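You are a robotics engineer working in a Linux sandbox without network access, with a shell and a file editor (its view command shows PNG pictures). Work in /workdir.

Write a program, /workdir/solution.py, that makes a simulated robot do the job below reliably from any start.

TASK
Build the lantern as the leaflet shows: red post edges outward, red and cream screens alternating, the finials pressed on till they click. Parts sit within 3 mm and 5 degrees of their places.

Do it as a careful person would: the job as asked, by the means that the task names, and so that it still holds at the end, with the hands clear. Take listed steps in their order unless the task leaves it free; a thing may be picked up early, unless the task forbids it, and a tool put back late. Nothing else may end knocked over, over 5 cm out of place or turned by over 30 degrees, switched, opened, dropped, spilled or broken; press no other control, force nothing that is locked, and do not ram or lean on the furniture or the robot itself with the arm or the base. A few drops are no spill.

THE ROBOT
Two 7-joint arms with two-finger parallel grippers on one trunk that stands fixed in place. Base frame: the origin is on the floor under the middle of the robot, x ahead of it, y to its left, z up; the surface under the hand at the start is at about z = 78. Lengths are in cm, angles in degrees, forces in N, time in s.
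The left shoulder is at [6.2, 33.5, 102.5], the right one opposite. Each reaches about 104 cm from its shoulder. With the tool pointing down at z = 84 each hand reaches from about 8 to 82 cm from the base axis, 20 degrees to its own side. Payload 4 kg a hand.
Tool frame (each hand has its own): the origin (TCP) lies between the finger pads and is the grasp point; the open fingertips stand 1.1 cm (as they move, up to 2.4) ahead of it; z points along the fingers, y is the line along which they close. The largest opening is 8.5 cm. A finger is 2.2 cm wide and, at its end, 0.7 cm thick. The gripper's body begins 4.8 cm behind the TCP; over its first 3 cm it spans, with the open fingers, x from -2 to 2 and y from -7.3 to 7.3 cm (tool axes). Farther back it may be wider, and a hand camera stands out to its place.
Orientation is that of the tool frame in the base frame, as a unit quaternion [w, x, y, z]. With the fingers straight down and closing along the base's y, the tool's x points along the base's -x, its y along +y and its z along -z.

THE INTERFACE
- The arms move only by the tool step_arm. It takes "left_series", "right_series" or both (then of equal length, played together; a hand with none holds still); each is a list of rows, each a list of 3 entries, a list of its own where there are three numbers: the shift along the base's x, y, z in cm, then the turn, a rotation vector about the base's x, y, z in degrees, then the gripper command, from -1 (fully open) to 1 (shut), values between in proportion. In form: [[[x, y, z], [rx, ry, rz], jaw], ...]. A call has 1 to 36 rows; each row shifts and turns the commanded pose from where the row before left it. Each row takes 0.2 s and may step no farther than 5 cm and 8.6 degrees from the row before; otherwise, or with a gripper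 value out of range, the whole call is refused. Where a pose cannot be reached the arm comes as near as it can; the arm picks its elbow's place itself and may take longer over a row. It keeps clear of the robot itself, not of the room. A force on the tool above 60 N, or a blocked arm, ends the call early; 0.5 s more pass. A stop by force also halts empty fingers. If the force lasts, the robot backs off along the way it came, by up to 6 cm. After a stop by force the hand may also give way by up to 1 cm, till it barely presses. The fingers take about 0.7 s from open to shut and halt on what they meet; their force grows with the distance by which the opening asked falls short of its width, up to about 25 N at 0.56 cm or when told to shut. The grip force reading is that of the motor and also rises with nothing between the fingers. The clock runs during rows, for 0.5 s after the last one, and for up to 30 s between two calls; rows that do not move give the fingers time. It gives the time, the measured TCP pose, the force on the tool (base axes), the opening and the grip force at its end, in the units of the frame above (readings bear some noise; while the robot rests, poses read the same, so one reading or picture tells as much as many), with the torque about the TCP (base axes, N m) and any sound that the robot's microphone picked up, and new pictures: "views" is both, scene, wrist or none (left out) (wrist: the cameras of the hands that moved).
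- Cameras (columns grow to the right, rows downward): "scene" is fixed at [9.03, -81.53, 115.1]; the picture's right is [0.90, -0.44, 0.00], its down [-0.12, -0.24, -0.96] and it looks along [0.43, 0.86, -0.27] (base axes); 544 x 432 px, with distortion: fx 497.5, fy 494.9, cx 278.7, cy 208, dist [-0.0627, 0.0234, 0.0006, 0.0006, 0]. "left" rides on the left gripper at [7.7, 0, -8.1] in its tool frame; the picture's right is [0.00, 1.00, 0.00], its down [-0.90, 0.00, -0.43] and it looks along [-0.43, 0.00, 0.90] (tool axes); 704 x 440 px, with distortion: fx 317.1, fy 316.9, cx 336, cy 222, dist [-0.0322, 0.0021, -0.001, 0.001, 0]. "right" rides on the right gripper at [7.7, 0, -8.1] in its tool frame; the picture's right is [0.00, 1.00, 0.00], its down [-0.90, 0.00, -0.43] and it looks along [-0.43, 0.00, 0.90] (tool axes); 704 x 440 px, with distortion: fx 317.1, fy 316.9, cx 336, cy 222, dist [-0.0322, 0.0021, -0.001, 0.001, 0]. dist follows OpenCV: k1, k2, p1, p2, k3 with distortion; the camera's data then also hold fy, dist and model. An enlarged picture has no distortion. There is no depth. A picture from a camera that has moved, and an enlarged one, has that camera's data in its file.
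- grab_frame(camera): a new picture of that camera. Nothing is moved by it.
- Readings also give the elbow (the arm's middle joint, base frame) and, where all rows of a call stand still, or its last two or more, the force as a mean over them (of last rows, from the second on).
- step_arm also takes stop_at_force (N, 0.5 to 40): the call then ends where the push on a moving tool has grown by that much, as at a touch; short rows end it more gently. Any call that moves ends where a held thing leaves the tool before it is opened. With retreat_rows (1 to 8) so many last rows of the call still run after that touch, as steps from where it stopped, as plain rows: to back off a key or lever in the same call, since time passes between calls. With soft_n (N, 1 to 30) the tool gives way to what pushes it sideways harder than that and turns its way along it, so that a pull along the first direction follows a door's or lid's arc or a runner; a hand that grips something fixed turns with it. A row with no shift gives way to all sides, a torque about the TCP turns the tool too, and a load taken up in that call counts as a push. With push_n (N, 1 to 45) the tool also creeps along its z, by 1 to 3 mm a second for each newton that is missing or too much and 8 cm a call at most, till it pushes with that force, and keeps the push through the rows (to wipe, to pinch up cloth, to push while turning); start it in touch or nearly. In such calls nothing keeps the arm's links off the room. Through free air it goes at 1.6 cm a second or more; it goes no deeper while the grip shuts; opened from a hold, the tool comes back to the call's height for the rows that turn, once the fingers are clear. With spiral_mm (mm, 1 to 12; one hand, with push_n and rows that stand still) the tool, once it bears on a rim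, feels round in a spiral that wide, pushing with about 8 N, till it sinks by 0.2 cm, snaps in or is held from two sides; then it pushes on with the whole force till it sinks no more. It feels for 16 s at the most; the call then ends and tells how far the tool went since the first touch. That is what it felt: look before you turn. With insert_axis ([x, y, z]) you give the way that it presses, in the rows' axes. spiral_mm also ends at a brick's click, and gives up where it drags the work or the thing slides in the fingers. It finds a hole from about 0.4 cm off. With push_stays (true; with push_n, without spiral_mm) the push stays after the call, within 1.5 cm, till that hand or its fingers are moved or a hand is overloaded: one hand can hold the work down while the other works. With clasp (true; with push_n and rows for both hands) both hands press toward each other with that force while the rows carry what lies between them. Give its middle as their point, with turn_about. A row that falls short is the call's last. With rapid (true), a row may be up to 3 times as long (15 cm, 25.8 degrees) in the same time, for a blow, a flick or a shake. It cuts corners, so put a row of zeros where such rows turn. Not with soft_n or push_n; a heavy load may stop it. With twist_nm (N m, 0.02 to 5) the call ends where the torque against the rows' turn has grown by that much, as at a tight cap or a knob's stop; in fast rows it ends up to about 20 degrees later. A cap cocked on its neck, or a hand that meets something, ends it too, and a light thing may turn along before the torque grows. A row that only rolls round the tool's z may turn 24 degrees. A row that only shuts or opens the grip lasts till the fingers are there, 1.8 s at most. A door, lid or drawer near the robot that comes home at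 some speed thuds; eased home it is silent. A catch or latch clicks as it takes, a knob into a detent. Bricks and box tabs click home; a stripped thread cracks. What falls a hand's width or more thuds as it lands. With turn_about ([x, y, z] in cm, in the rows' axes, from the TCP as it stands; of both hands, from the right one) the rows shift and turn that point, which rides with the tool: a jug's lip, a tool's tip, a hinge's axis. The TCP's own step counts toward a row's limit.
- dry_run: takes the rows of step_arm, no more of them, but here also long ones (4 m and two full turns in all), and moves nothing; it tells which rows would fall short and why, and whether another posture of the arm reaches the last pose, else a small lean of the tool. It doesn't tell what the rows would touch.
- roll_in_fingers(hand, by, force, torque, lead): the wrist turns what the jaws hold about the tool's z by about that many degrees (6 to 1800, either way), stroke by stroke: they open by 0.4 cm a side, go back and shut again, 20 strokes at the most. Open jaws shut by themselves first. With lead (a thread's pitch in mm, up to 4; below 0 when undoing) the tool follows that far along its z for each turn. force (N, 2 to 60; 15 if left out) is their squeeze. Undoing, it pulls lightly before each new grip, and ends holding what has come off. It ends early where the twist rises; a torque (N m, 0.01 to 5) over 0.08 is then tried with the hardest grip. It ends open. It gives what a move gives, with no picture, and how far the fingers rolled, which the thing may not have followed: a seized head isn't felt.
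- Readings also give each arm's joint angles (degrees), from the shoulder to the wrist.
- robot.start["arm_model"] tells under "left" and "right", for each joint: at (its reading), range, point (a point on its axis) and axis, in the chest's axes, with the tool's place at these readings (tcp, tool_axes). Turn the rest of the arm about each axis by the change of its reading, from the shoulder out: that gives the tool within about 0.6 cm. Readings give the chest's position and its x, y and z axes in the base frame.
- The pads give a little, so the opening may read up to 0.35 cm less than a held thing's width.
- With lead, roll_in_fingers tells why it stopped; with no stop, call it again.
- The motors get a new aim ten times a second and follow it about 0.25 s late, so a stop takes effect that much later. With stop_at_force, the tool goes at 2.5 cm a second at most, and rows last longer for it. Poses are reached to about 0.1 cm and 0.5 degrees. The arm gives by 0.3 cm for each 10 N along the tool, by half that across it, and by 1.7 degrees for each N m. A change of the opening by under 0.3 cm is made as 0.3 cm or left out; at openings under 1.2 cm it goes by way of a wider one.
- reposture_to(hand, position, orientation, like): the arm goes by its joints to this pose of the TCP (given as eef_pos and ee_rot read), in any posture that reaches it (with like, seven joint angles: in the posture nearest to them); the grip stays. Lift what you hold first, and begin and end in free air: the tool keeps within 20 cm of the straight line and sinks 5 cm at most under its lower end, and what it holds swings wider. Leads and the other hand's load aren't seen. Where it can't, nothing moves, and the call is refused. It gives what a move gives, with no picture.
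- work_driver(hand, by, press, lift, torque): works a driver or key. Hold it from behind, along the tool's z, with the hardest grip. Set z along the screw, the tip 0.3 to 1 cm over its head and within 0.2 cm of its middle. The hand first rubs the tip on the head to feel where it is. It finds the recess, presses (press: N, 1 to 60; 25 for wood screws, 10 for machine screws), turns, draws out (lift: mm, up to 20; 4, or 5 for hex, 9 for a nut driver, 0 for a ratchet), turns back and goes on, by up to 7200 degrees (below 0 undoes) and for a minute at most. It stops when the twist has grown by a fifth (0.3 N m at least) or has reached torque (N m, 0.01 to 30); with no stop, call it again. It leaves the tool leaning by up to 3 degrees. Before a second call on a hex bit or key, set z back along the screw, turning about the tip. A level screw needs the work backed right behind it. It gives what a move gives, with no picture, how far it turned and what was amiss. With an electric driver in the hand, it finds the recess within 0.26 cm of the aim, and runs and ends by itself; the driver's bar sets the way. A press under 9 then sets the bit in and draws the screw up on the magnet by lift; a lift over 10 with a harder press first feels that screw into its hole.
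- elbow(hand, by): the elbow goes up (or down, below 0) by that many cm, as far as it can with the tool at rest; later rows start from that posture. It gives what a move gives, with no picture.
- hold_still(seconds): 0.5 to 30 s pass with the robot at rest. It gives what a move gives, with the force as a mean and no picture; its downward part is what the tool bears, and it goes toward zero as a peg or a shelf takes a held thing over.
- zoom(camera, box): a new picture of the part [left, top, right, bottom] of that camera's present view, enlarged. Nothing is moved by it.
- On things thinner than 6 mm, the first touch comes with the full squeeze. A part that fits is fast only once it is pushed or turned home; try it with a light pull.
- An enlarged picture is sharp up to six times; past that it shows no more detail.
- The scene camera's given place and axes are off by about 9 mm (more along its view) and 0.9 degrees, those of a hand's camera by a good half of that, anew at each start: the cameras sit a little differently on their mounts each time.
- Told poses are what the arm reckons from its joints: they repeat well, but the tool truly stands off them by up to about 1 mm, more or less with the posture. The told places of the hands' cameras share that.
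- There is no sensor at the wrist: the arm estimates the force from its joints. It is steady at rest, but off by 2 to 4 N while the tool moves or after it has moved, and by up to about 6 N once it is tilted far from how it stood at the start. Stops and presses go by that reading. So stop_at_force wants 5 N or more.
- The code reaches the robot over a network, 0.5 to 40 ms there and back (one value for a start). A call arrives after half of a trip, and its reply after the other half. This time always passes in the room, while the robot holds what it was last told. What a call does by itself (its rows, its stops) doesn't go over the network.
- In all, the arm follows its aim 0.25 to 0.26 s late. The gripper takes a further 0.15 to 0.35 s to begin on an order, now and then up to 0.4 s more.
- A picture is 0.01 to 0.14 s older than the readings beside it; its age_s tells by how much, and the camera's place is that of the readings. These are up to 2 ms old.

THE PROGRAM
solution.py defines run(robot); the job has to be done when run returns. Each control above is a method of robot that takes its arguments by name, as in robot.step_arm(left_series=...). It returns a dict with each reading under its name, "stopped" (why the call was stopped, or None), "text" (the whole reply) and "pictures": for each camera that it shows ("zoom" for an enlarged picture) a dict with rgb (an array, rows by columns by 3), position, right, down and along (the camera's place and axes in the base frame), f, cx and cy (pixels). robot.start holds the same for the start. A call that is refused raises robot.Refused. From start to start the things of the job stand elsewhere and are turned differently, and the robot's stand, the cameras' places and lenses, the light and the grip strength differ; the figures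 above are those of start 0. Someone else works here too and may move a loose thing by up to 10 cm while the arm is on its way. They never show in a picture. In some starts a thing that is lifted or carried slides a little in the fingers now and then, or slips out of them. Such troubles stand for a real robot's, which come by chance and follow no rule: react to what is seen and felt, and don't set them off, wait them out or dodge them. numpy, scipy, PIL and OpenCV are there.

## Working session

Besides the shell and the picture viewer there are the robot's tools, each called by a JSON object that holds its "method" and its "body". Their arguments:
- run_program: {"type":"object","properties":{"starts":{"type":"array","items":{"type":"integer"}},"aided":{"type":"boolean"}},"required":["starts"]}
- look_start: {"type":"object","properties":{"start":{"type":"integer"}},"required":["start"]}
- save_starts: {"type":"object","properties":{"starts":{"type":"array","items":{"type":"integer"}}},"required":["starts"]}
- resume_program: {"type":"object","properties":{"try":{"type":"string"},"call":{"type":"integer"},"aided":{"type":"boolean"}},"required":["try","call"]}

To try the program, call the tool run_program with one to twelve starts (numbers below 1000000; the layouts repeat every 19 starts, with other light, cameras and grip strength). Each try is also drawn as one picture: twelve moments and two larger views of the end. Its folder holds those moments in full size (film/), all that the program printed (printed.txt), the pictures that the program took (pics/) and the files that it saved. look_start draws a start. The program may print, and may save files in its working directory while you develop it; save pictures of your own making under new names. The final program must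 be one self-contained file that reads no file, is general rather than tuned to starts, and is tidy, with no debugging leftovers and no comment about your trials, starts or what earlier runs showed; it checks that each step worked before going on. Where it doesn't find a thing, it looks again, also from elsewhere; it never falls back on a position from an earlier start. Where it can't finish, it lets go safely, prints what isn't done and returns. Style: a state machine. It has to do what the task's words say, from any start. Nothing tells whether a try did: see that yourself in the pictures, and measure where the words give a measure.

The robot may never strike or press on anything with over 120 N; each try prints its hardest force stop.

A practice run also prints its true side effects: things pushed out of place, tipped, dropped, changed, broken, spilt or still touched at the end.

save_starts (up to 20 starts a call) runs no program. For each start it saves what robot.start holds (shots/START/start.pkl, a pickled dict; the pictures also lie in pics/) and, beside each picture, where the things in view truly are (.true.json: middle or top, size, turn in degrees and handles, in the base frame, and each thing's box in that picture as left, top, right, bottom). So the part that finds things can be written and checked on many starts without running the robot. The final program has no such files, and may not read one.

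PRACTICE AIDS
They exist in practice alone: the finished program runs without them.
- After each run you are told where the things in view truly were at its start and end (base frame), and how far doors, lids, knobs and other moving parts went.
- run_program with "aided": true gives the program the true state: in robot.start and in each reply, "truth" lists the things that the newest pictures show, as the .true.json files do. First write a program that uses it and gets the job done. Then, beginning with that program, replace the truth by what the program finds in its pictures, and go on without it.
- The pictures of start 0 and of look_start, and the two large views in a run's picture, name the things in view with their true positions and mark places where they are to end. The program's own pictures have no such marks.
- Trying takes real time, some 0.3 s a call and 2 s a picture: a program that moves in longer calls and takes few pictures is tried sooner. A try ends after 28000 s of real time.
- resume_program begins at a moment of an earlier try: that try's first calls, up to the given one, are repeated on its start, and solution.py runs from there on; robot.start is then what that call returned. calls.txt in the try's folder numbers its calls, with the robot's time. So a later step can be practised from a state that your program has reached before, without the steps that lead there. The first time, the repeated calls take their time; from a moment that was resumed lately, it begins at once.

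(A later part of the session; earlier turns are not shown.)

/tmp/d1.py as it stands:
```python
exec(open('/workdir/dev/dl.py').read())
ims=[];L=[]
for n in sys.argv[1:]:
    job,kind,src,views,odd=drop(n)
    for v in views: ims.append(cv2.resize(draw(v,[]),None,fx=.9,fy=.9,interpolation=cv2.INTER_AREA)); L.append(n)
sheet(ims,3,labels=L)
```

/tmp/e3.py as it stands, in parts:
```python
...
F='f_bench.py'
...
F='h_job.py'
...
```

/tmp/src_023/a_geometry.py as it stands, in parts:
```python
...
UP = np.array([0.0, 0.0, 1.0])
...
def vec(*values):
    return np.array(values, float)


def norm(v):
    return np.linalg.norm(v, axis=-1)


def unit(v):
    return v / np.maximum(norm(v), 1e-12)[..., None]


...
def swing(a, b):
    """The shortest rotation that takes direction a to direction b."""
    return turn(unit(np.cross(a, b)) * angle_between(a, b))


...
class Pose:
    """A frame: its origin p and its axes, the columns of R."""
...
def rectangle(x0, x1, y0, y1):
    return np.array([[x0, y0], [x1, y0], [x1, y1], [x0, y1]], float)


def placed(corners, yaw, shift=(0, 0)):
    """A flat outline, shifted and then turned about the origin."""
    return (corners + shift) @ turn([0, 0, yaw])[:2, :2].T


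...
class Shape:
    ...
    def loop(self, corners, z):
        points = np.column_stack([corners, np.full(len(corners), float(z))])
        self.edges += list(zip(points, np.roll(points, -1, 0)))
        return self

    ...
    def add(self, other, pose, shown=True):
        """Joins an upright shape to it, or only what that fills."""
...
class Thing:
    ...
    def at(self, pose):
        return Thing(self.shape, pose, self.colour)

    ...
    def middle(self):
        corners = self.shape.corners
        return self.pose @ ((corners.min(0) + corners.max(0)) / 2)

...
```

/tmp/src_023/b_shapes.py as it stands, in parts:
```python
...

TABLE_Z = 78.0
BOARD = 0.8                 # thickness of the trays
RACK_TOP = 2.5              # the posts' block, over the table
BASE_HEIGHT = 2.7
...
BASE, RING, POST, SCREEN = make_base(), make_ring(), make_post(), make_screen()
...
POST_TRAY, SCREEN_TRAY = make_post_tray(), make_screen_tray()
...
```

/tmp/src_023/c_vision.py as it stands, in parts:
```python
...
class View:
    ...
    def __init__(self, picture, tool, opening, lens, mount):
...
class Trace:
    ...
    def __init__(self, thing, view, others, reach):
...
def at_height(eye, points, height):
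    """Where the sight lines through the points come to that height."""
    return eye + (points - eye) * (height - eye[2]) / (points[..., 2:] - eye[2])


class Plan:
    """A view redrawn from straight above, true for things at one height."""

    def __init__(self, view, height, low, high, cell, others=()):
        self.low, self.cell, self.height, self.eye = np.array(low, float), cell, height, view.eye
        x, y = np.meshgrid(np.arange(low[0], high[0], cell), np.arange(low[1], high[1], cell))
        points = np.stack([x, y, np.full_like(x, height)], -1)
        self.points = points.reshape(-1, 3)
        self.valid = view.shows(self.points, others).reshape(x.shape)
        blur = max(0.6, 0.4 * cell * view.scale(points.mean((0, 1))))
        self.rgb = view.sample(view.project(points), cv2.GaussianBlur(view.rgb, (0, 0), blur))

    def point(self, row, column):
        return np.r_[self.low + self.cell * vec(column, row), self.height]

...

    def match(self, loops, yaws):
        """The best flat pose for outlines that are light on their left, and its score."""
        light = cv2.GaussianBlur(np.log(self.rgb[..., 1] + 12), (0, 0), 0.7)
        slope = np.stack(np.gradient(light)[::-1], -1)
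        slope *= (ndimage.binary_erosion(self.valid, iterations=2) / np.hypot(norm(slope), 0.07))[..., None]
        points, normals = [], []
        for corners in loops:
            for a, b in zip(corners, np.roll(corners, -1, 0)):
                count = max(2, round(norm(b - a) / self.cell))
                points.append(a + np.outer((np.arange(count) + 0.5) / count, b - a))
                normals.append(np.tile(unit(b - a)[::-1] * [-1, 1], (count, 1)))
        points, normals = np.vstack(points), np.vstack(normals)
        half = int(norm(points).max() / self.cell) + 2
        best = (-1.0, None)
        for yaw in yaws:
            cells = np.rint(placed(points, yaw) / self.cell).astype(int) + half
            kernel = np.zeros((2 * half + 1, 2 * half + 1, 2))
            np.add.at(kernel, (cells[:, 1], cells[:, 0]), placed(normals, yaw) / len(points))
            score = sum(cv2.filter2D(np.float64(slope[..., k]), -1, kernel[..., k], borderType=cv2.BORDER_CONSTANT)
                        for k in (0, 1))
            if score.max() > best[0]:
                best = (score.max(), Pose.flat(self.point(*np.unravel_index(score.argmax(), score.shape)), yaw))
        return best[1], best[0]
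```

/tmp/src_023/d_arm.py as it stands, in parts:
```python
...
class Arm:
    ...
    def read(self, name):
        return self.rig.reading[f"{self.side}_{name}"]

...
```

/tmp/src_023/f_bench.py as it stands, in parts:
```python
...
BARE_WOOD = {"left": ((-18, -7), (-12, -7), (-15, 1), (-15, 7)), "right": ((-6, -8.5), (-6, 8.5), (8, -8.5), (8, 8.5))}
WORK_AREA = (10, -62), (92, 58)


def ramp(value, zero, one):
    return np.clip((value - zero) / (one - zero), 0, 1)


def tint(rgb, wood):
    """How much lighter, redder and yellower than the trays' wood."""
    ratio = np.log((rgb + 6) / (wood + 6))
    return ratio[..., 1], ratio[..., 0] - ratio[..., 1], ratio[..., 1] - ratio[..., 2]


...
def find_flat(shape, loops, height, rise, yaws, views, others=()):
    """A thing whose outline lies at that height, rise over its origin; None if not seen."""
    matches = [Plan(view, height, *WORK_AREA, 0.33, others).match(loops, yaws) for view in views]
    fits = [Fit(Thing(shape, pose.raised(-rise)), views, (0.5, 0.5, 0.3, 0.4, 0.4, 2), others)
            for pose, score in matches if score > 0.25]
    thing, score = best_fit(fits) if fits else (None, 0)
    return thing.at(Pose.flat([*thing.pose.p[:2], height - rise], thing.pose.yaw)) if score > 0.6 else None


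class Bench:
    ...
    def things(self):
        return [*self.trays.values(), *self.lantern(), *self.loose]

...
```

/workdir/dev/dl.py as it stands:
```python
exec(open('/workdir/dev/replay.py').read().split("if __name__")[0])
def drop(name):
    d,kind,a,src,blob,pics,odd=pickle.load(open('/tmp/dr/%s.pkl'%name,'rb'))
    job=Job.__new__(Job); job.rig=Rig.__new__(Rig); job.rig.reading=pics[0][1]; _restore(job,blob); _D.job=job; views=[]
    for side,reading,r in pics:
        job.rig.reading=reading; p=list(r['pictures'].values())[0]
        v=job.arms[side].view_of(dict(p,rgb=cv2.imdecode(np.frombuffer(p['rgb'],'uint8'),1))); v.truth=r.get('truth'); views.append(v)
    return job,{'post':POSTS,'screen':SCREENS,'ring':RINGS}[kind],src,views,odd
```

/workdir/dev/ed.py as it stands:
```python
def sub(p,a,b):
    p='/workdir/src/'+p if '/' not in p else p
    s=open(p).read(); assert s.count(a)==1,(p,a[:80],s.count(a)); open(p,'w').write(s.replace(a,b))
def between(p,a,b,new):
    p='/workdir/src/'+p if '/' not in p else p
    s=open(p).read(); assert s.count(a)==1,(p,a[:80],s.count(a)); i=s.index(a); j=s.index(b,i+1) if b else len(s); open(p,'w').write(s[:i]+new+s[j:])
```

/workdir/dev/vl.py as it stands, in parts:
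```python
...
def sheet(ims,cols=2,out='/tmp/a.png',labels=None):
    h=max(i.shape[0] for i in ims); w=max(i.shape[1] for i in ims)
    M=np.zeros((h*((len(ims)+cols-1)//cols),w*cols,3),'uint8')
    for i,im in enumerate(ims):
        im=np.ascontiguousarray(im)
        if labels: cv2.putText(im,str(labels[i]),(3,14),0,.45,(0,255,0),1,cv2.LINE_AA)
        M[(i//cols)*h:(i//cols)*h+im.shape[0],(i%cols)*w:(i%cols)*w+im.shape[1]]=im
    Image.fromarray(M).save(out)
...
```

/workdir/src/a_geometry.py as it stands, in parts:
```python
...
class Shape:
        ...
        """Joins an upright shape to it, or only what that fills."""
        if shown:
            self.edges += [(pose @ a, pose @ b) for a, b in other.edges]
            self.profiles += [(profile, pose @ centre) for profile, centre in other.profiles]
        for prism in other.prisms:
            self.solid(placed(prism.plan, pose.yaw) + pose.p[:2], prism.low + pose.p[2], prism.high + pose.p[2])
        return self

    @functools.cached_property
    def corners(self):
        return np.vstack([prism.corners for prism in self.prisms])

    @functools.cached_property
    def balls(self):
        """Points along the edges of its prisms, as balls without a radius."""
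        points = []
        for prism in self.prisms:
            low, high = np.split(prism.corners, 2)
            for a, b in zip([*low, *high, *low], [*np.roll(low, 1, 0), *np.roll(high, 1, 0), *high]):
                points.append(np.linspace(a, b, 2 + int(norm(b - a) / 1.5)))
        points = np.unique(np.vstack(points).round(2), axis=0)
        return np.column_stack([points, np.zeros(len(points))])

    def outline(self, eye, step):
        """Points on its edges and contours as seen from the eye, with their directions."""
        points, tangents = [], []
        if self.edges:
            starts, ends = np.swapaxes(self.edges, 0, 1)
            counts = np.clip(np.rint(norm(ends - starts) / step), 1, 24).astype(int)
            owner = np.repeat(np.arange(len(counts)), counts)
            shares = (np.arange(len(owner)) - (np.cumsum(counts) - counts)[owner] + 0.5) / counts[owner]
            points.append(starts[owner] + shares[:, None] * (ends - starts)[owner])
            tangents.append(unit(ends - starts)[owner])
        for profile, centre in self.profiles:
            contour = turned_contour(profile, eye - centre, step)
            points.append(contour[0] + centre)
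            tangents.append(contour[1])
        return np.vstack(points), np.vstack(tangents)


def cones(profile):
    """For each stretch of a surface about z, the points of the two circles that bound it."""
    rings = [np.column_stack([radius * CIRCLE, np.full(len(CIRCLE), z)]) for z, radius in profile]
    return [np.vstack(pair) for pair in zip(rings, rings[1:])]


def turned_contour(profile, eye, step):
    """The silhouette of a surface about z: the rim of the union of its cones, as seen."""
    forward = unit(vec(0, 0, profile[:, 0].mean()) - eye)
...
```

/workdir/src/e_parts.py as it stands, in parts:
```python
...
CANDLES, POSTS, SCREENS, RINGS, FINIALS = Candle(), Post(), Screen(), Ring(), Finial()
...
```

View /tmp/a.png

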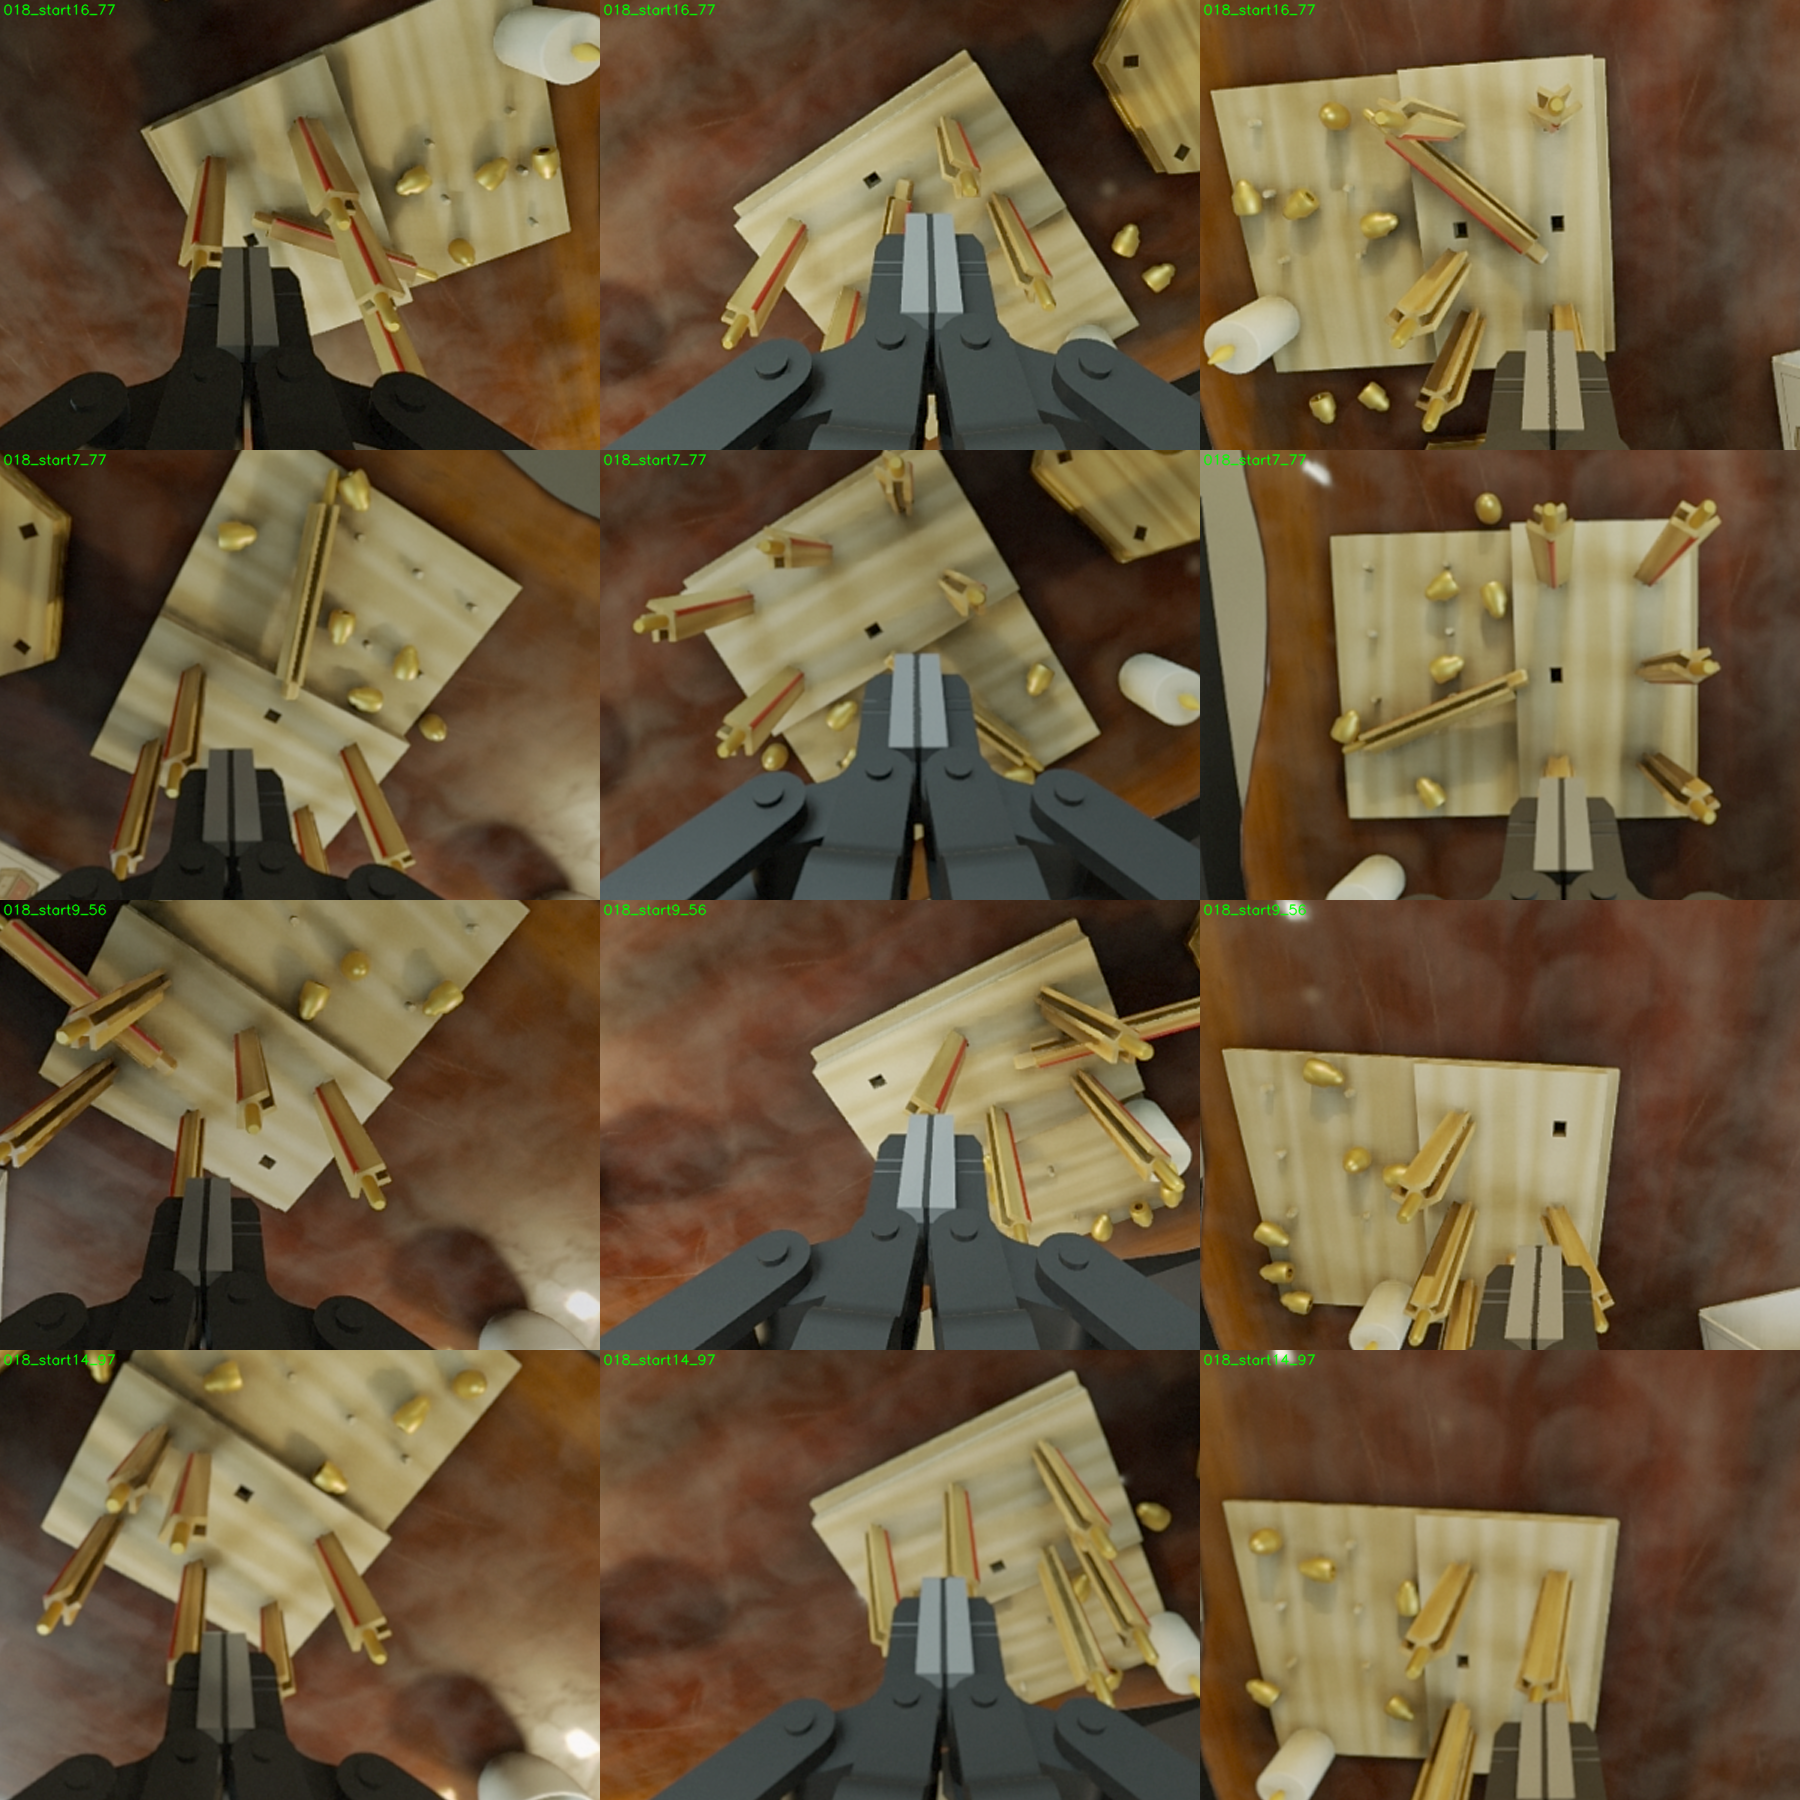

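```bash
cd /workdir; cp -r src /tmp/src_ctx9; cat > /tmp/p1.py <<'E'
exec(open('/workdir/dev/ed.py').read())
between('c_vision.py','    def match(self, loops, yaws):',None,'') if False else None
s=open('/workdir/src/c_vision.py').read()
a=s.index('    def match(self, loops, yaws):')
s=s[:a]+'''    @functools.cached_property
    def slope(self):
        """For each cell, the way in which it gets lighter; about 1 long at a clear edge."""
        light = cv2.GaussianBlur(np.log(self.rgb[..., self.channel] + 12), (0, 0), 0.7)
        slope = np.stack(np.gradient(light)[::-1], -1)
        return slope * (ndimage.binary_erosion(self.valid, iterations=2) / np.hypot(norm(slope), 0.07))[..., None]

    def matches(self, loops, yaws, count=1):
        """The best flat poses for outlines that are light on their left, each with its score."""
        points, normals = along_loops(loops, self.cell)
        half = int(norm(points).max() / self.cell) + 2
        scores = []
        for yaw in yaws:
            cells = np.rint(placed(points, yaw) / self.cell).astype(int) + half
            kernel = np.zeros((2 * half + 1, 2 * half + 1, 2))
            np.add.at(kernel, (cells[:, 1], cells[:, 0]), placed(normals, yaw) / len(points))
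            scores.append(sum(cv2.filter2D(np.float64(self.slope[..., k]), -1, kernel[..., k],
                                           borderType=cv2.BORDER_CONSTANT) for k in (0, 1)))
        best, turns = np.max(scores, axis=0), np.argmax(scores, axis=0)
        peaks = sorted(map(tuple, np.argwhere(best == ndimage.maximum_filter(best, half))), key=lambda at: -best[at])
        return [(Pose.flat(self.point(*at), yaws[turns[at]]), best[at]) for at in peaks[:count]]

    def support(self, points, normals):
        """How well it bears out each of many outlines in space."""
        cells = np.rint((at_height(self.eye, points, self.height)[..., :2] - self.low) / self.cell).astype(int)
        columns, rows = np.moveaxis(np.clip(cells, 0, np.array(self.valid.shape[::-1]) - 1), -1, 0)
        return (self.slope[rows, columns] * normals[..., :2]).sum(-1).mean(-1)


def along_loops(loops, step):
    """Points along flat outlines, and the directions to their left."""
    points, normals = [], []
    for corners in loops:
        for a, b in zip(corners, np.roll(corners, -1, 0)):
            count = max(2, round(norm(b - a) / step))
            points.append(a + np.outer((np.arange(count) + 0.5) / count, b - a))
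            normals.append(np.tile(unit(b - a)[::-1] * [-1, 1], (count, 1)))
    return np.vstack(points), np.vstack(normals)


def place_in_space(loop, pose, eye, plans):
    """Raises and tips an outline seen from the eye till all the plans bear it out; gives its
    pose and their support."""
    points, normals = (np.pad(each, ((0, 0), (0, 1))) for each in along_loops([loop], 0.6))
    sight, random = swing(UP, eye - pose.p) @ pose.R, np.random.default_rng(0)
    slack = vec(0.5, 0.2, 1.6, np.ptp(loop[:, 1]), 12, 2)
    for share in (1, 0.5, 0.25, 0.1):
        steps = random.normal(size=(3000, 6)) * slack * share
        steps[0] = 0
        axes = Rotation.from_rotvec(steps[:, 3:] @ sight.T, degrees=True).as_matrix() @ pose.R
        middles = pose.p + steps[:, :3] @ sight.T
        outlines = middles[:, None] + points @ axes.swapaxes(1, 2)
        support = np.mean([plan.support(outlines, normals @ axes.swapaxes(1, 2)) for plan in plans], axis=0)
        best = np.argmax(support - (outlines[..., 2].min(1) < TABLE_Z))
        pose = Pose(middles[best], axes[best])
    return pose, support[best]


def find_fallen(loop, channel, heights, views, middle, others):
    """Where an outline that is light on its left lies about level round the middle; best first."""
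    low, high = np.maximum(middle[:2] - 28, WORK_AREA[0]), np.minimum(middle[:2] + 28, WORK_AREA[1])
    plans = [Plan(view, height, low, high, 0.2, others, channel) for height in heights for view in views]
    seen = [(score, pose, plan.eye) for plan in plans for pose, score in plan.matches([loop], range(0, 180, 3), 4)]
    finds = [place_in_space(loop, pose, eye, plans[:len(views)]) for _, pose, eye in sorted(seen, key=lambda each: -each[0])[:12]]
    return sorted(finds, key=lambda each: -each[1])


'''
s=s.replace('''    def __init__(self, view, height, low, high, cell, others=()):
        self.low, self.cell, self.height, self.eye = np.array(low, float), cell, height, view.eye
''','''    def __init__(self, view, height, low, high, cell, others=(), channel=1):
        self.low, self.cell, self.height, self.eye = np.array(low, float), cell, height, view.eye
        self.channel = channel      # the colour by which light and dark are told
''')
open('/workdir/src/c_vision.py','w').write(s)
sub('f_bench.py','others).match(loops, yaws) for','others).matches(loops, yaws)[0] for')
sub('f_bench.py','WORK_AREA = (10, -62), (92, 58)\n','')
sub('b_shapes.py','TABLE_Z = 78.0\n','TABLE_Z = 78.0\nWORK_AREA = (10, -62), (92, 58)\n')
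E
cat dev/ed.py; python3 /tmp/p1.py
cat > /tmp/d3.py <<'E'
exec(open('/workdir/dev/dl.py').read())
import os,time
for f in sorted(os.listdir('/tmp/dr'))[int(sys.argv[1])::2]:
    job,kind,src,views,odd=drop(f[:-4]); b=job.bench
    ly=[t for t in odd if t['tilt']>45]
    if not ly: continue
    t0=time.time()
    flat=(POST_TRAY,BASE)+((SCREEN_TRAY,RING) if kind is SCREENS else ())
    others=[t for t in b.things() if t.shape not in flat]
    if kind is POSTS: F=find_fallen(rectangle(-6,6,-.25,.25)[::-1],1,(81,),views,src,others)
    else: F=find_fallen(rectangle(-5.3,5.3,-2.9,2.9),0,(80.2,78.4,82),views,src,others)
    print(f,'%.1fs'%(time.time()-t0),[(t['centre'],t['tilt']) for t in ly]); seen=[]
    for p,s in F:
        if any(norm(p.p-q)<1 for q in seen): continue
        seen.append(p.p); d=min((p.p-t['centre'] for t in ly),key=norm)
        if len(seen)<5: print('    %.2f'%s,p.p,'az %.0f lean %.0f'%(p.yaw,p.lean),'HIT %s'%d if norm(d)<2.5 else '')
E
(OMP_NUM_THREADS=1 python3 /tmp/d3.py 0 > /tmp/o0 2>&1 &  OMP_NUM_THREADS=1 python3 /tmp/d3.py 1 > /tmp/o1 2>&1; wait); cat /tmp/o0 /tmp/o1
```

```text
def sub(p,a,b):
    p='/workdir/src/'+p if '/' not in p else p
    s=open(p).read(); assert s.count(a)==1,(p,a[:80],s.count(a)); open(p,'w').write(s.replace(a,b))
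def between(p,a,b,new):
    p='/workdir/src/'+p if '/' not in p else p
    s=open(p).read(); assert s.count(a)==1,(p,a[:80],s.count(a)); i=s.index(a); j=s.index(b,i+1) if b else len(s); open(p,'w').write(s[:i]+new+s[j:])
018_start12_156.pkl 10.4s [([30.2, -9.9, 78.8], 93), ([44.4, -19.8, 81.2], 90)]
    0.80 [ 44.45 -19.8   81.33] az 0 lean 1 HIT [0.05 0.   0.13]
    0.52 [ 36.21 -33.14  79.33] az 0 lean 5 
    0.48 [ 30.33 -10.3   79.44] az 170 lean 8 HIT [ 0.13 -0.4   0.64]
    0.31 [ 59.51 -19.83  80.06] az 91 lean 7 
018_start12_77.pkl 4.9s [([39.9, 20.8, 80.2], 95)]
    0.71 [39.92 20.82 81.06] az 45 lean 6 HIT [0.02 0.02 0.86]
    0.70 [38.1  13.32 78.84] az 1 lean 2 
    0.65 [42.1  13.4  79.01] az 1 lean 2 
    0.54 [46.69 13.32 79.38] az -1 lean 10 
018_start16_118.pkl 11.2s [([51.7, -45.1, 81.9], 95)]
    0.55 [ 40.18 -37.88  79.44] az 1 lean 6 
    0.52 [ 43.65 -37.83  79.23] az -0 lean 5 
    0.51 [ 36.08 -37.83  79.9 ] az -0 lean 7 
    0.42 [ 35.31 -22.27  79.7 ] az 1 lean 9 
018_start16_156.pkl 10.2s [([51.7, -45.1, 81.9], 95), ([60.4, -2.6, 80.1], 100)]
    0.64 [60.31 -2.67 80.41] az 31 lean 14 HIT [-0.09 -0.07  0.31]
    0.55 [ 53.65 -23.76  78.3 ] az 93 lean 3 
    0.46 [ 58.34 -23.68  78.96] az 90 lean 6 
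    0.39 [ 34.94 -21.92  78.45] az 2 lean 3 
018_start16_77.pkl 4.9s [([48.4, 28.2, 81.4], 90)]
    0.52 [59.66 22.81 78.55] az 91 lean 4 
    0.49 [44.59 20.89 79.85] az 90 lean 0 
    0.48 [31.08 28.78 79.7 ] az 90 lean 0 
    0.48 [49.2  26.32 81.93] az 136 lean 3 HIT [ 0.8  -1.88  0.53]
018_start18_154.pkl 10.3s [([35.4, -6.1, 80.9], 90), ([66.1, -10.3, 78.2], 90)]
    0.93 [ 66.09 -10.46  78.36] az 73 lean 2 HIT [-0.01 -0.16  0.16]
    0.35 [ 57.09 -35.6   78.94] az 2 lean 7 
018_start18_75.pkl 4.8s [([61.1, 25.6, 78.9], 90), ([52.5, 27.4, 81.3], 90)]
    0.75 [59.63 27.61 78.72] az 89 lean 2 HIT [-1.47  2.01 -0.18]
    0.70 [52.3  26.93 82.09] az 71 lean 2 HIT [-0.2  -0.47  0.79]
    0.52 [38.78 12.9  78.84] az -0 lean 1 
    0.50 [30.88 26.78 78.89] az 90 lean 2 
018_start5_158.pkl 11.1s [([40.7, -10.5, 80.6], 75), ([59.7, -10.2, 81.9], 94)]
    0.55 [ 40.46 -10.44  80.07] az 118 lean 11 HIT [-0.24  0.06 -0.53]
    0.47 [ 60.29 -31.8   80.75] az 92 lean 13 
    0.40 [ 37.81 -36.07  79.21] az 6 lean 8 
    0.37 [ 39.22 -35.92  79.51] az 3 lean 6 
018_start7_137.pkl 10.3s [([65.9, -3.7, 78.2], 90)]
    0.74 [65.75 -3.73 78.35] az 67 lean 2 HIT [-0.15 -0.03  0.15]
    0.55 [ 60.13 -23.9   79.64] az 86 lean 11 
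    0.44 [ 36.21 -35.74  79.47] az 175 lean 8 
    0.40 [ 36.65 -19.57  79.04] az 178 lean 6 
018_start7_77.pkl 4.6s [([40.9, 23.7, 80.4], 95)]
    0.63 [41.18 23.95 81.28] az 18 lean 6 HIT [0.28 0.25 0.88]
    0.62 [40.78 15.09 79.06] az 180 lean 9 
    0.57 [47.24 32.51 80.33] az 87 lean 9 
    0.57 [33.1  30.11 79.09] az 89 lean 2 
018_start9_56.pkl 4.5s [([50.9, 14.3, 81.4], 90)]
    0.47 [36.82 36.41 78.93] az 0 lean 0 
    0.46 [30.77 30.21 79.23] az 93 lean 5 
    0.45 [38.17 36.45 78.83] az -1 lean 1 
    0.45 [59.47 28.21 78.56] az 91 lean 1 
018_start9_96.pkl 4.3s [([50.9, 14.3, 81.4], 90)]
    0.55 [44.53 28.14 80.04] az 89 lean 2 
    0.54 [30.59 28.16 78.91] az 89 lean 3 
    0.51 [44.51 24.44 80.05] az 90 lean 1 
    0.50 [50.29 15.96 82.07] az 78 lean 6 HIT [-0.61  1.66  0.67]
018_start12_137.pkl 10.8s [([44.4, -19.8, 81.2], 90)]
    0.81 [ 44.38 -19.88  81.57] az 1 lean 2 HIT [-0.02 -0.08  0.37]
    0.51 [ 56.42 -17.35  79.94] az -0 lean 6 
    0.50 [ 57.37 -16.91  79.24] az 3 lean 11 
    0.42 [ 35.6  -17.35  79.41] az -0 lean 6 
018_start12_58.pkl 5.4s [([39.9, 20.8, 80.2], 95)]
    0.83 [39.85 20.75 80.75] az 44 lean 12 HIT [-0.05 -0.05  0.55]
    0.59 [38.7  13.43 78.96] az 1 lean 1 
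    0.53 [48.01 13.45 80.01] az -1 lean 5 
    0.45 [47.76  6.79 78.73] az 150 lean 3 
018_start12_97.pkl 4.4s [([39.8, 20.8, 80.1], 95), ([39.8, 24.3, 81.5], 108)]
    0.65 [40.08 20.84 81.  ] az 46 lean 5 HIT [0.28 0.04 0.9 ]
    0.54 [59.67 21.04 78.68] az 92 lean 3 
    0.53 [42.3  13.34 79.01] az -0 lean 1 
    0.47 [30.68 30.24 79.08] az 95 lean 7 
018_start16_137.pkl 10.9s [([51.7, -45.1, 81.9], 95)]
    0.47 [ 36.37 -37.91  79.85] az -0 lean 9 
    0.42 [ 44.3  -37.66  79.9 ] az 4 lean 6 
    0.41 [ 34.74 -21.84  78.6 ] az 3 lean 2 
    0.39 [49.93 -7.34 80.63] az -0 lean 4 
018_start16_97.pkl 4.5s [([48.4, 28.2, 81.4], 90)]
    0.68 [38.7  13.49 79.01] az -0 lean 1 
    0.61 [47.17 13.34 79.72] az -0 lean 10 
    0.59 [51.27 13.32 80.45] az -0 lean 1 
    0.58 [48.45 26.98 81.95] az 135 lean 3 HIT [ 0.05 -1.22  0.55]
018_start18_134.pkl 10.7s [([35.4, -6.1, 80.9], 90)]
    0.55 [ 40.29 -36.09  80.17] az 4 lean 8 
    0.54 [ 37.45 -36.23  79.88] az 4 lean 12 
    0.53 [ 43.5  -35.9   79.77] az 2 lean 13 
    0.51 [ 36.47 -36.21  80.3 ] az 1 lean 9 
018_start18_56.pkl 4.7s [([61.1, 25.6, 78.9], 90)]
    0.73 [59.6  25.55 79.01] az 90 lean 0 HIT [-1.5  -0.05  0.11]
    0.51 [30.94 29.32 79.19] az 92 lean 4 
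    0.50 [52.   35.97 80.56] az 1 lean 2 
    0.49 [44.87 26.38 80.08] az 91 lean 1 
018_start18_94.pkl 4.8s [([61.1, 25.6, 78.9], 90), ([52.5, 27.4, 81.3], 90)]
    0.83 [44.85 28.38 79.85] az 91 lean 2 
    0.76 [59.48 25.68 79.29] az 90 lean 0 HIT [-1.62  0.08  0.39]
    0.72 [30.93 19.33 78.71] az 90 lean 3 
    0.71 [30.95 21.09 78.88] az 91 lean 1 
018_start5_138.pkl 11.2s [([40.7, -10.5, 80.6], 75)]
    0.48 [ 44.3  -35.77  79.4 ] az 1 lean 9 
    0.48 [ 45.61 -35.74  79.31] az 0 lean 11 
    0.46 [ 40.95 -10.71  80.75] az 116 lean 13 HIT [ 0.25 -0.21  0.15]
    0.46 [ 60.27 -31.95  80.15] az 95 lean 9 
018_start7_156.pkl 10.0s [([65.9, -3.7, 78.2], 90)]
    0.46 [ 44.5  -36.46  79.21] az 175 lean 5 
    0.44 [ 54.31 -25.06  82.2 ] az 86 lean 6 
    0.44 [ 36.57 -35.62  79.93] az 172 lean 9 
    0.42 [ 52.72 -23.27  78.58] az 85 lean 3 
018_start7_97.pkl 4.7s [([40.9, 23.7, 80.4], 95)]
    0.61 [41.15 23.93 81.47] az 17 lean 8 HIT [0.25 0.23 1.07]
    0.61 [47.06 14.73 79.26] az 177 lean 6 
    0.59 [33.17 30.24 79.39] az 89 lean 3 
    0.53 [75.15 14.81 78.15] az 77 lean 1 
018_start9_136.pkl 10.2s [([55.6, -42.6, 81.9], 95)]
    0.47 [ 44.57 -34.79  79.24] az 176 lean 12 
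    0.46 [ 36.5  -18.64  79.84] az -0 lean 10 
    0.42 [ 40.01 -34.58  79.61] az -2 lean 8 
    0.40 [ 36.48 -34.2   80.3 ] az -6 lean 11 
018_start9_76.pkl 4.3s [([50.9, 14.3, 81.4], 90)]
    0.57 [44.54 28.74 79.91] az 90 lean 2 
    0.55 [30.8  28.   79.36] az 90 lean 2 
    0.49 [51.29 36.64 80.02] az 0 lean 2 
    0.46 [39.01 36.39 78.91] az 0 lean 1 
```

```bash
cd /workdir; rm -f /tmp/a.png; python3 /tmp/d1.py 018_start16_118 018_start5_158 018_start9_136
```

```text
(no output)
```

View /tmp/a.png

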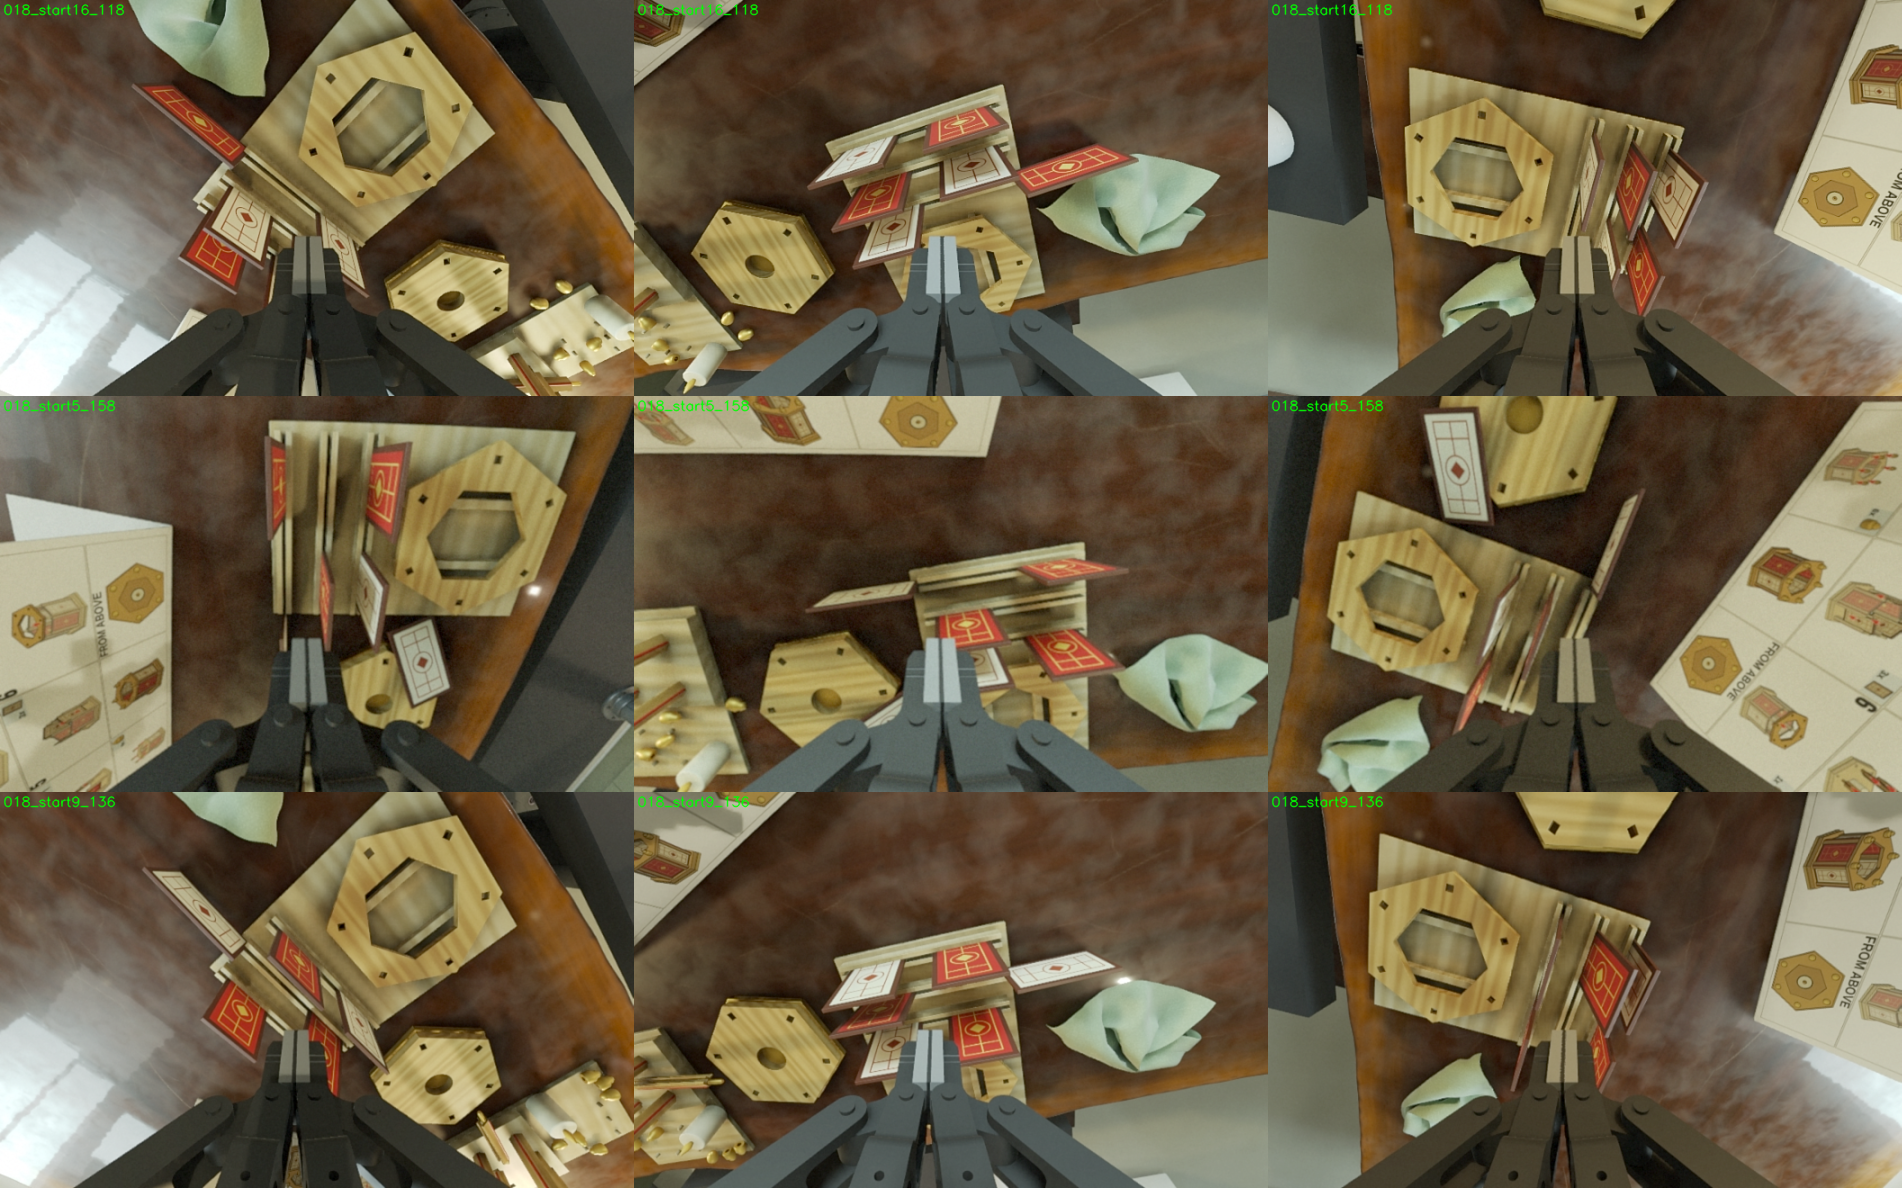

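```bash
cd /workdir; cp /tmp/src_ctx9/*.py src/; cat > /tmp/f1.py <<'E'
def seek(marks, weights, maps, count=60000):
    """Poses, best first, at which marks of positive weight fall on what the maps show and the others don't."""
    random = np.random.default_rng(0)

    def best(middles, axes, blur, keep):
        points = middles[:, None] + marks @ axes.swapaxes(1, 2)
        merits = sum(plan.read(cv2.GaussianBlur(values, (0, 0), blur / plan.cell), points) @ weights for plan, values in maps)
        merits = merits / len(maps) - (points[..., 2].min(1) < TABLE_Z - 0.3)
        return [(merits[k], Pose(middles[k], axes[k])) for k in np.argsort(-merits)[:keep]]

    starts = []
    for plan, values in maps:
        chances = values.ravel().astype(float) ** 2 + 1e-9
        points = plan.points[random.choice(len(chances), count, p=chances / chances.sum())]
        middles = at_height(plan.eye, points, TABLE_Z + random.triangular(0, 2, 11, (count, 1)))
        starts += best(middles, Rotation.random(count, random_state=random).as_matrix(), 0.4, 60)
    finds = []
    for _, pose in apart(starts, 3)[:12]:
        for spread in (1, 0.7, 0.5, 0.3, 0.2, 0.1):
            steps = random.normal(size=(800, 6)) * spread * np.linspace(0, 1, 800)[:, None]
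            merit, pose = best(pose.p + steps[:, :3], Rotation.from_rotvec(0.2 * steps[:, 3:]).as_matrix() @ pose.R, 0.05 + 0.3 * spread, 1)[0]
        finds.append((merit, pose))
    return apart(finds, 2)

def apart(finds, distance):
    kept = []
    for merit, pose in sorted(finds, key=lambda each: -each[0]):
        if all(norm(pose.p - other.p) > distance for _, other in kept):
            kept.append((merit, pose))
    return kept

def _read(self, values, points):
    cells = np.float32((at_height(self.eye, points, self.height)[..., :2] - self.low) / self.cell)
    return np.vstack([cv2.remap(values, each, None, cv2.INTER_LINEAR) for each in np.array_split(cells,1+len(cells)//30000)])
Plan.read=_read
def post_like(plan, wood):
    filled = cv2.morphologyEx(plan.rgb, cv2.MORPH_CLOSE, cv2.getStructuringElement(cv2.MORPH_ELLIPSE, (7, 7)))
    light, red, yellow = tint(filled, wood)
    return ramp(light - tint(plan.rgb, wood)[0], 0.12, 0.4) * ramp(yellow, 0.0, 0.15) * ramp(light, -1.3, -0.9)
def red_like(plan, wood):
    light, red, yellow = tint(plan.rgb, wood)
    return ramp(red, 0.5, 0.7) * ramp(light + red, -1.0, -0.7)
def cream_like(plan, wood):
    light, red, yellow = tint(plan.rgb, wood)
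    return ramp(yellow, 0.03, -0.05) * ramp(light, -0.8, -0.5) * ramp(red, 0.3, 0.2) * ramp(red, -0.15, -0.05)
PM=np.outer(np.r_[np.linspace(-5.6,5.6,15),-7,-6.4,6.4,7],Z); PW=np.r_[np.full(15,1/15),np.full(4,-.12)]
ring=lambda w,h: [(0,y,z) for y in (-w,w) for z in (-4,-1.4,1.4,4)]+[(0,y,z) for y in (-1.8,1.8) for z in (-h,h)]
SM=np.array(ring(2.6,5.0)+ring(3.2,5.6)+[(0,0,3),(0,0,-3)]); SW=np.r_[np.full(12,1/14),np.full(12,-1.2/12),1/14,1/14]
def maps_of(b,kind,views,wood,like,middle):
    flat=(POST_TRAY,BASE)+((SCREEN_TRAY,RING) if kind is SCREENS else ())
    others=[t for t in b.things() if t.shape not in flat]
    low, high = np.maximum(middle[:2] - 35, WORK_AREA[0]), np.minimum(middle[:2] + 35, WORK_AREA[1])
    plans=[Plan(v,TABLE_Z+2,low,high,.15,others) for v in views]
    return [(p,np.float32(like(p,wood)*ndimage.binary_erosion(p.valid))) for p in plans]
E
cat > /tmp/d3.py <<'E'
exec(open('/workdir/dev/dl.py').read()); exec(open('/tmp/f1.py').read())
import os,time
for f in sorted(os.listdir('/tmp/dr'))[int(sys.argv[1])::2]:
    job,kind,src,views,odd=drop(f[:-4]); b=job.bench
    ly=[t for t in odd if t['tilt']>6]
    if not ly: continue
    t0=time.time(); F=[]
    for like in ([post_like] if kind is POSTS else [red_like,cream_like]):
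        F+=seek(*((PM,PW) if kind is POSTS else (SM,SW)),maps_of(b,kind,views,job.arm.wood,like,src))
    F.sort(key=lambda e:-e[0]); o=[]
    for s,p in F[:6]:
        t=min(ly,key=lambda t:norm(p.p-t['centre'])); d=p.p-t['centre']
        o.append('%.2f'%s+('HIT%.1f/%.0f'%(norm(d),90-abs(90-p.lean)) if norm(d)<2.5 else ''))
    print(f[4:-4],kind.name,'%.1fs'%(time.time()-t0),[t['tilt'] for t in ly],*o)
E
(OMP_NUM_THREADS=1 python3 /tmp/d3.py 0 > /tmp/o0 2>&1 &  OMP_NUM_THREADS=1 python3 /tmp/d3.py 1 > /tmp/o1 2>&1; wait); cat /tmp/o0 /tmp/o1 | sort -k2,2 -k1,1
```

```text
start12_58 post 5.7s [95] 0.86HIT1.0/82
start12_77 post 5.9s [95] 0.75HIT0.8/86 0.58 0.49
start12_97 post 5.1s [95, 108] 0.70HIT0.9/86 0.40HIT1.9/55
start14_97 post 5.1s [11] 0.44 0.36 0.33 0.29
start16_77 post 5.8s [90] 0.37 0.36 0.35 0.34 0.34 0.34
start16_97 post 5.4s [90] 0.56 0.41 0.39 0.37 0.37 0.35
start18_56 post 5.6s [90] 0.68HIT1.5/86 0.59
start18_75 post 5.9s [9, 90, 90] 0.75HIT0.9/89 0.58HIT1.6/89 0.50 0.43 0.41
start18_94 post 5.0s [90, 90] 0.69HIT0.9/89 0.56 0.49 0.48HIT1.9/81
start7_77 post 6.7s [95] 0.72 0.63HIT1.6/79
start7_97 post 6.6s [95] 0.63HIT1.3/81 0.52 0.46 0.38 0.36
start9_56 post 5.8s [7, 90, 11, 10] 0.46HIT1.0/14 0.38 0.34 0.33 0.26 0.25
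start9_76 post 5.6s [7, 90, 11, 10] 0.44 0.38HIT1.4/89 0.37 0.37HIT1.8/23 0.36HIT0.4/11 0.36
start9_96 post 5.8s [7, 90, 11, 10] 0.49 0.44HIT1.1/88 0.39 0.39HIT0.3/6 0.38 0.38HIT2.2/89
start12_137 screen 10.8s [90] 0.58HIT0.5/90 0.42 0.38 0.34 0.29 0.28
start12_156 screen 10.1s [93, 90] 0.50HIT1.1/89 0.43HIT0.9/90 0.35 0.33 0.33 0.32
start16_118 screen 10.1s [95] 0.36HIT1.7/85 0.32 0.30 0.27 0.26 0.26
start16_137 screen 10.6s [95] 0.34 0.33 0.31 0.28 0.27 0.26
start16_156 screen 10.4s [95, 100] 0.55HIT0.5/82 0.32 0.32 0.31 0.30 0.29
start18_134 screen 9.8s [90] 0.30 0.30 0.29 0.29 0.29 0.27
start18_154 screen 10.3s [90, 90] 0.78HIT0.7/86 0.42 0.41 0.30 0.28 0.27
start2_156 screen 9.8s [14] 0.28 0.27 0.27 0.26 0.25 0.25
start5_138 screen 10.0s [75] 0.46 0.32 0.30 0.29 0.29 0.28
start5_158 screen 10.0s [75, 94] 0.50 0.36 0.33 0.32 0.28 0.27
start7_137 screen 10.5s [90] 0.62HIT0.7/88 0.41 0.39 0.36 0.32 0.31
start7_156 screen 9.3s [90] 0.36 0.34HIT0.6/84 0.29 0.28 0.27 0.27
start9_117 screen 10.6s [12] 0.29 0.26HIT0.7/52 0.26 0.25 0.24HIT2.2/14 0.23
start9_136 screen 10.4s [12, 95] 0.34HIT0.4/12 0.30HIT2.1/13 0.27 0.27 0.27 0.27
```

```bash
cd /workdir; cat > /tmp/d4.py <<'E'
exec(open('/workdir/dev/dl.py').read()); exec(open('/tmp/f1.py').read())
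ims=[]
for n in sys.argv[1:]:
    job,kind,src,views,odd=drop('018_start'+n); b=job.bench
    M=[maps_of(b,kind,views,job.arm.wood,like,src) for like in ([post_like] if kind is POSTS else [red_like,cream_like])]
    for k in range(3):
        p=M[0][k][0]; im=np.float32(p.rgb)*.35*(.4+.6*p.valid[...,None]); im[...,0]+=170*M[0][k][1]
        im[...,1]+=170*M[-1][k][1]
        ims.append(np.uint8(np.clip(im,0,255)))
sheet(ims,3)
E
rm -f /tmp/a.png; python3 /tmp/d4.py 16_97 7_77 5_158 16_137
```

```text
(no output)
```

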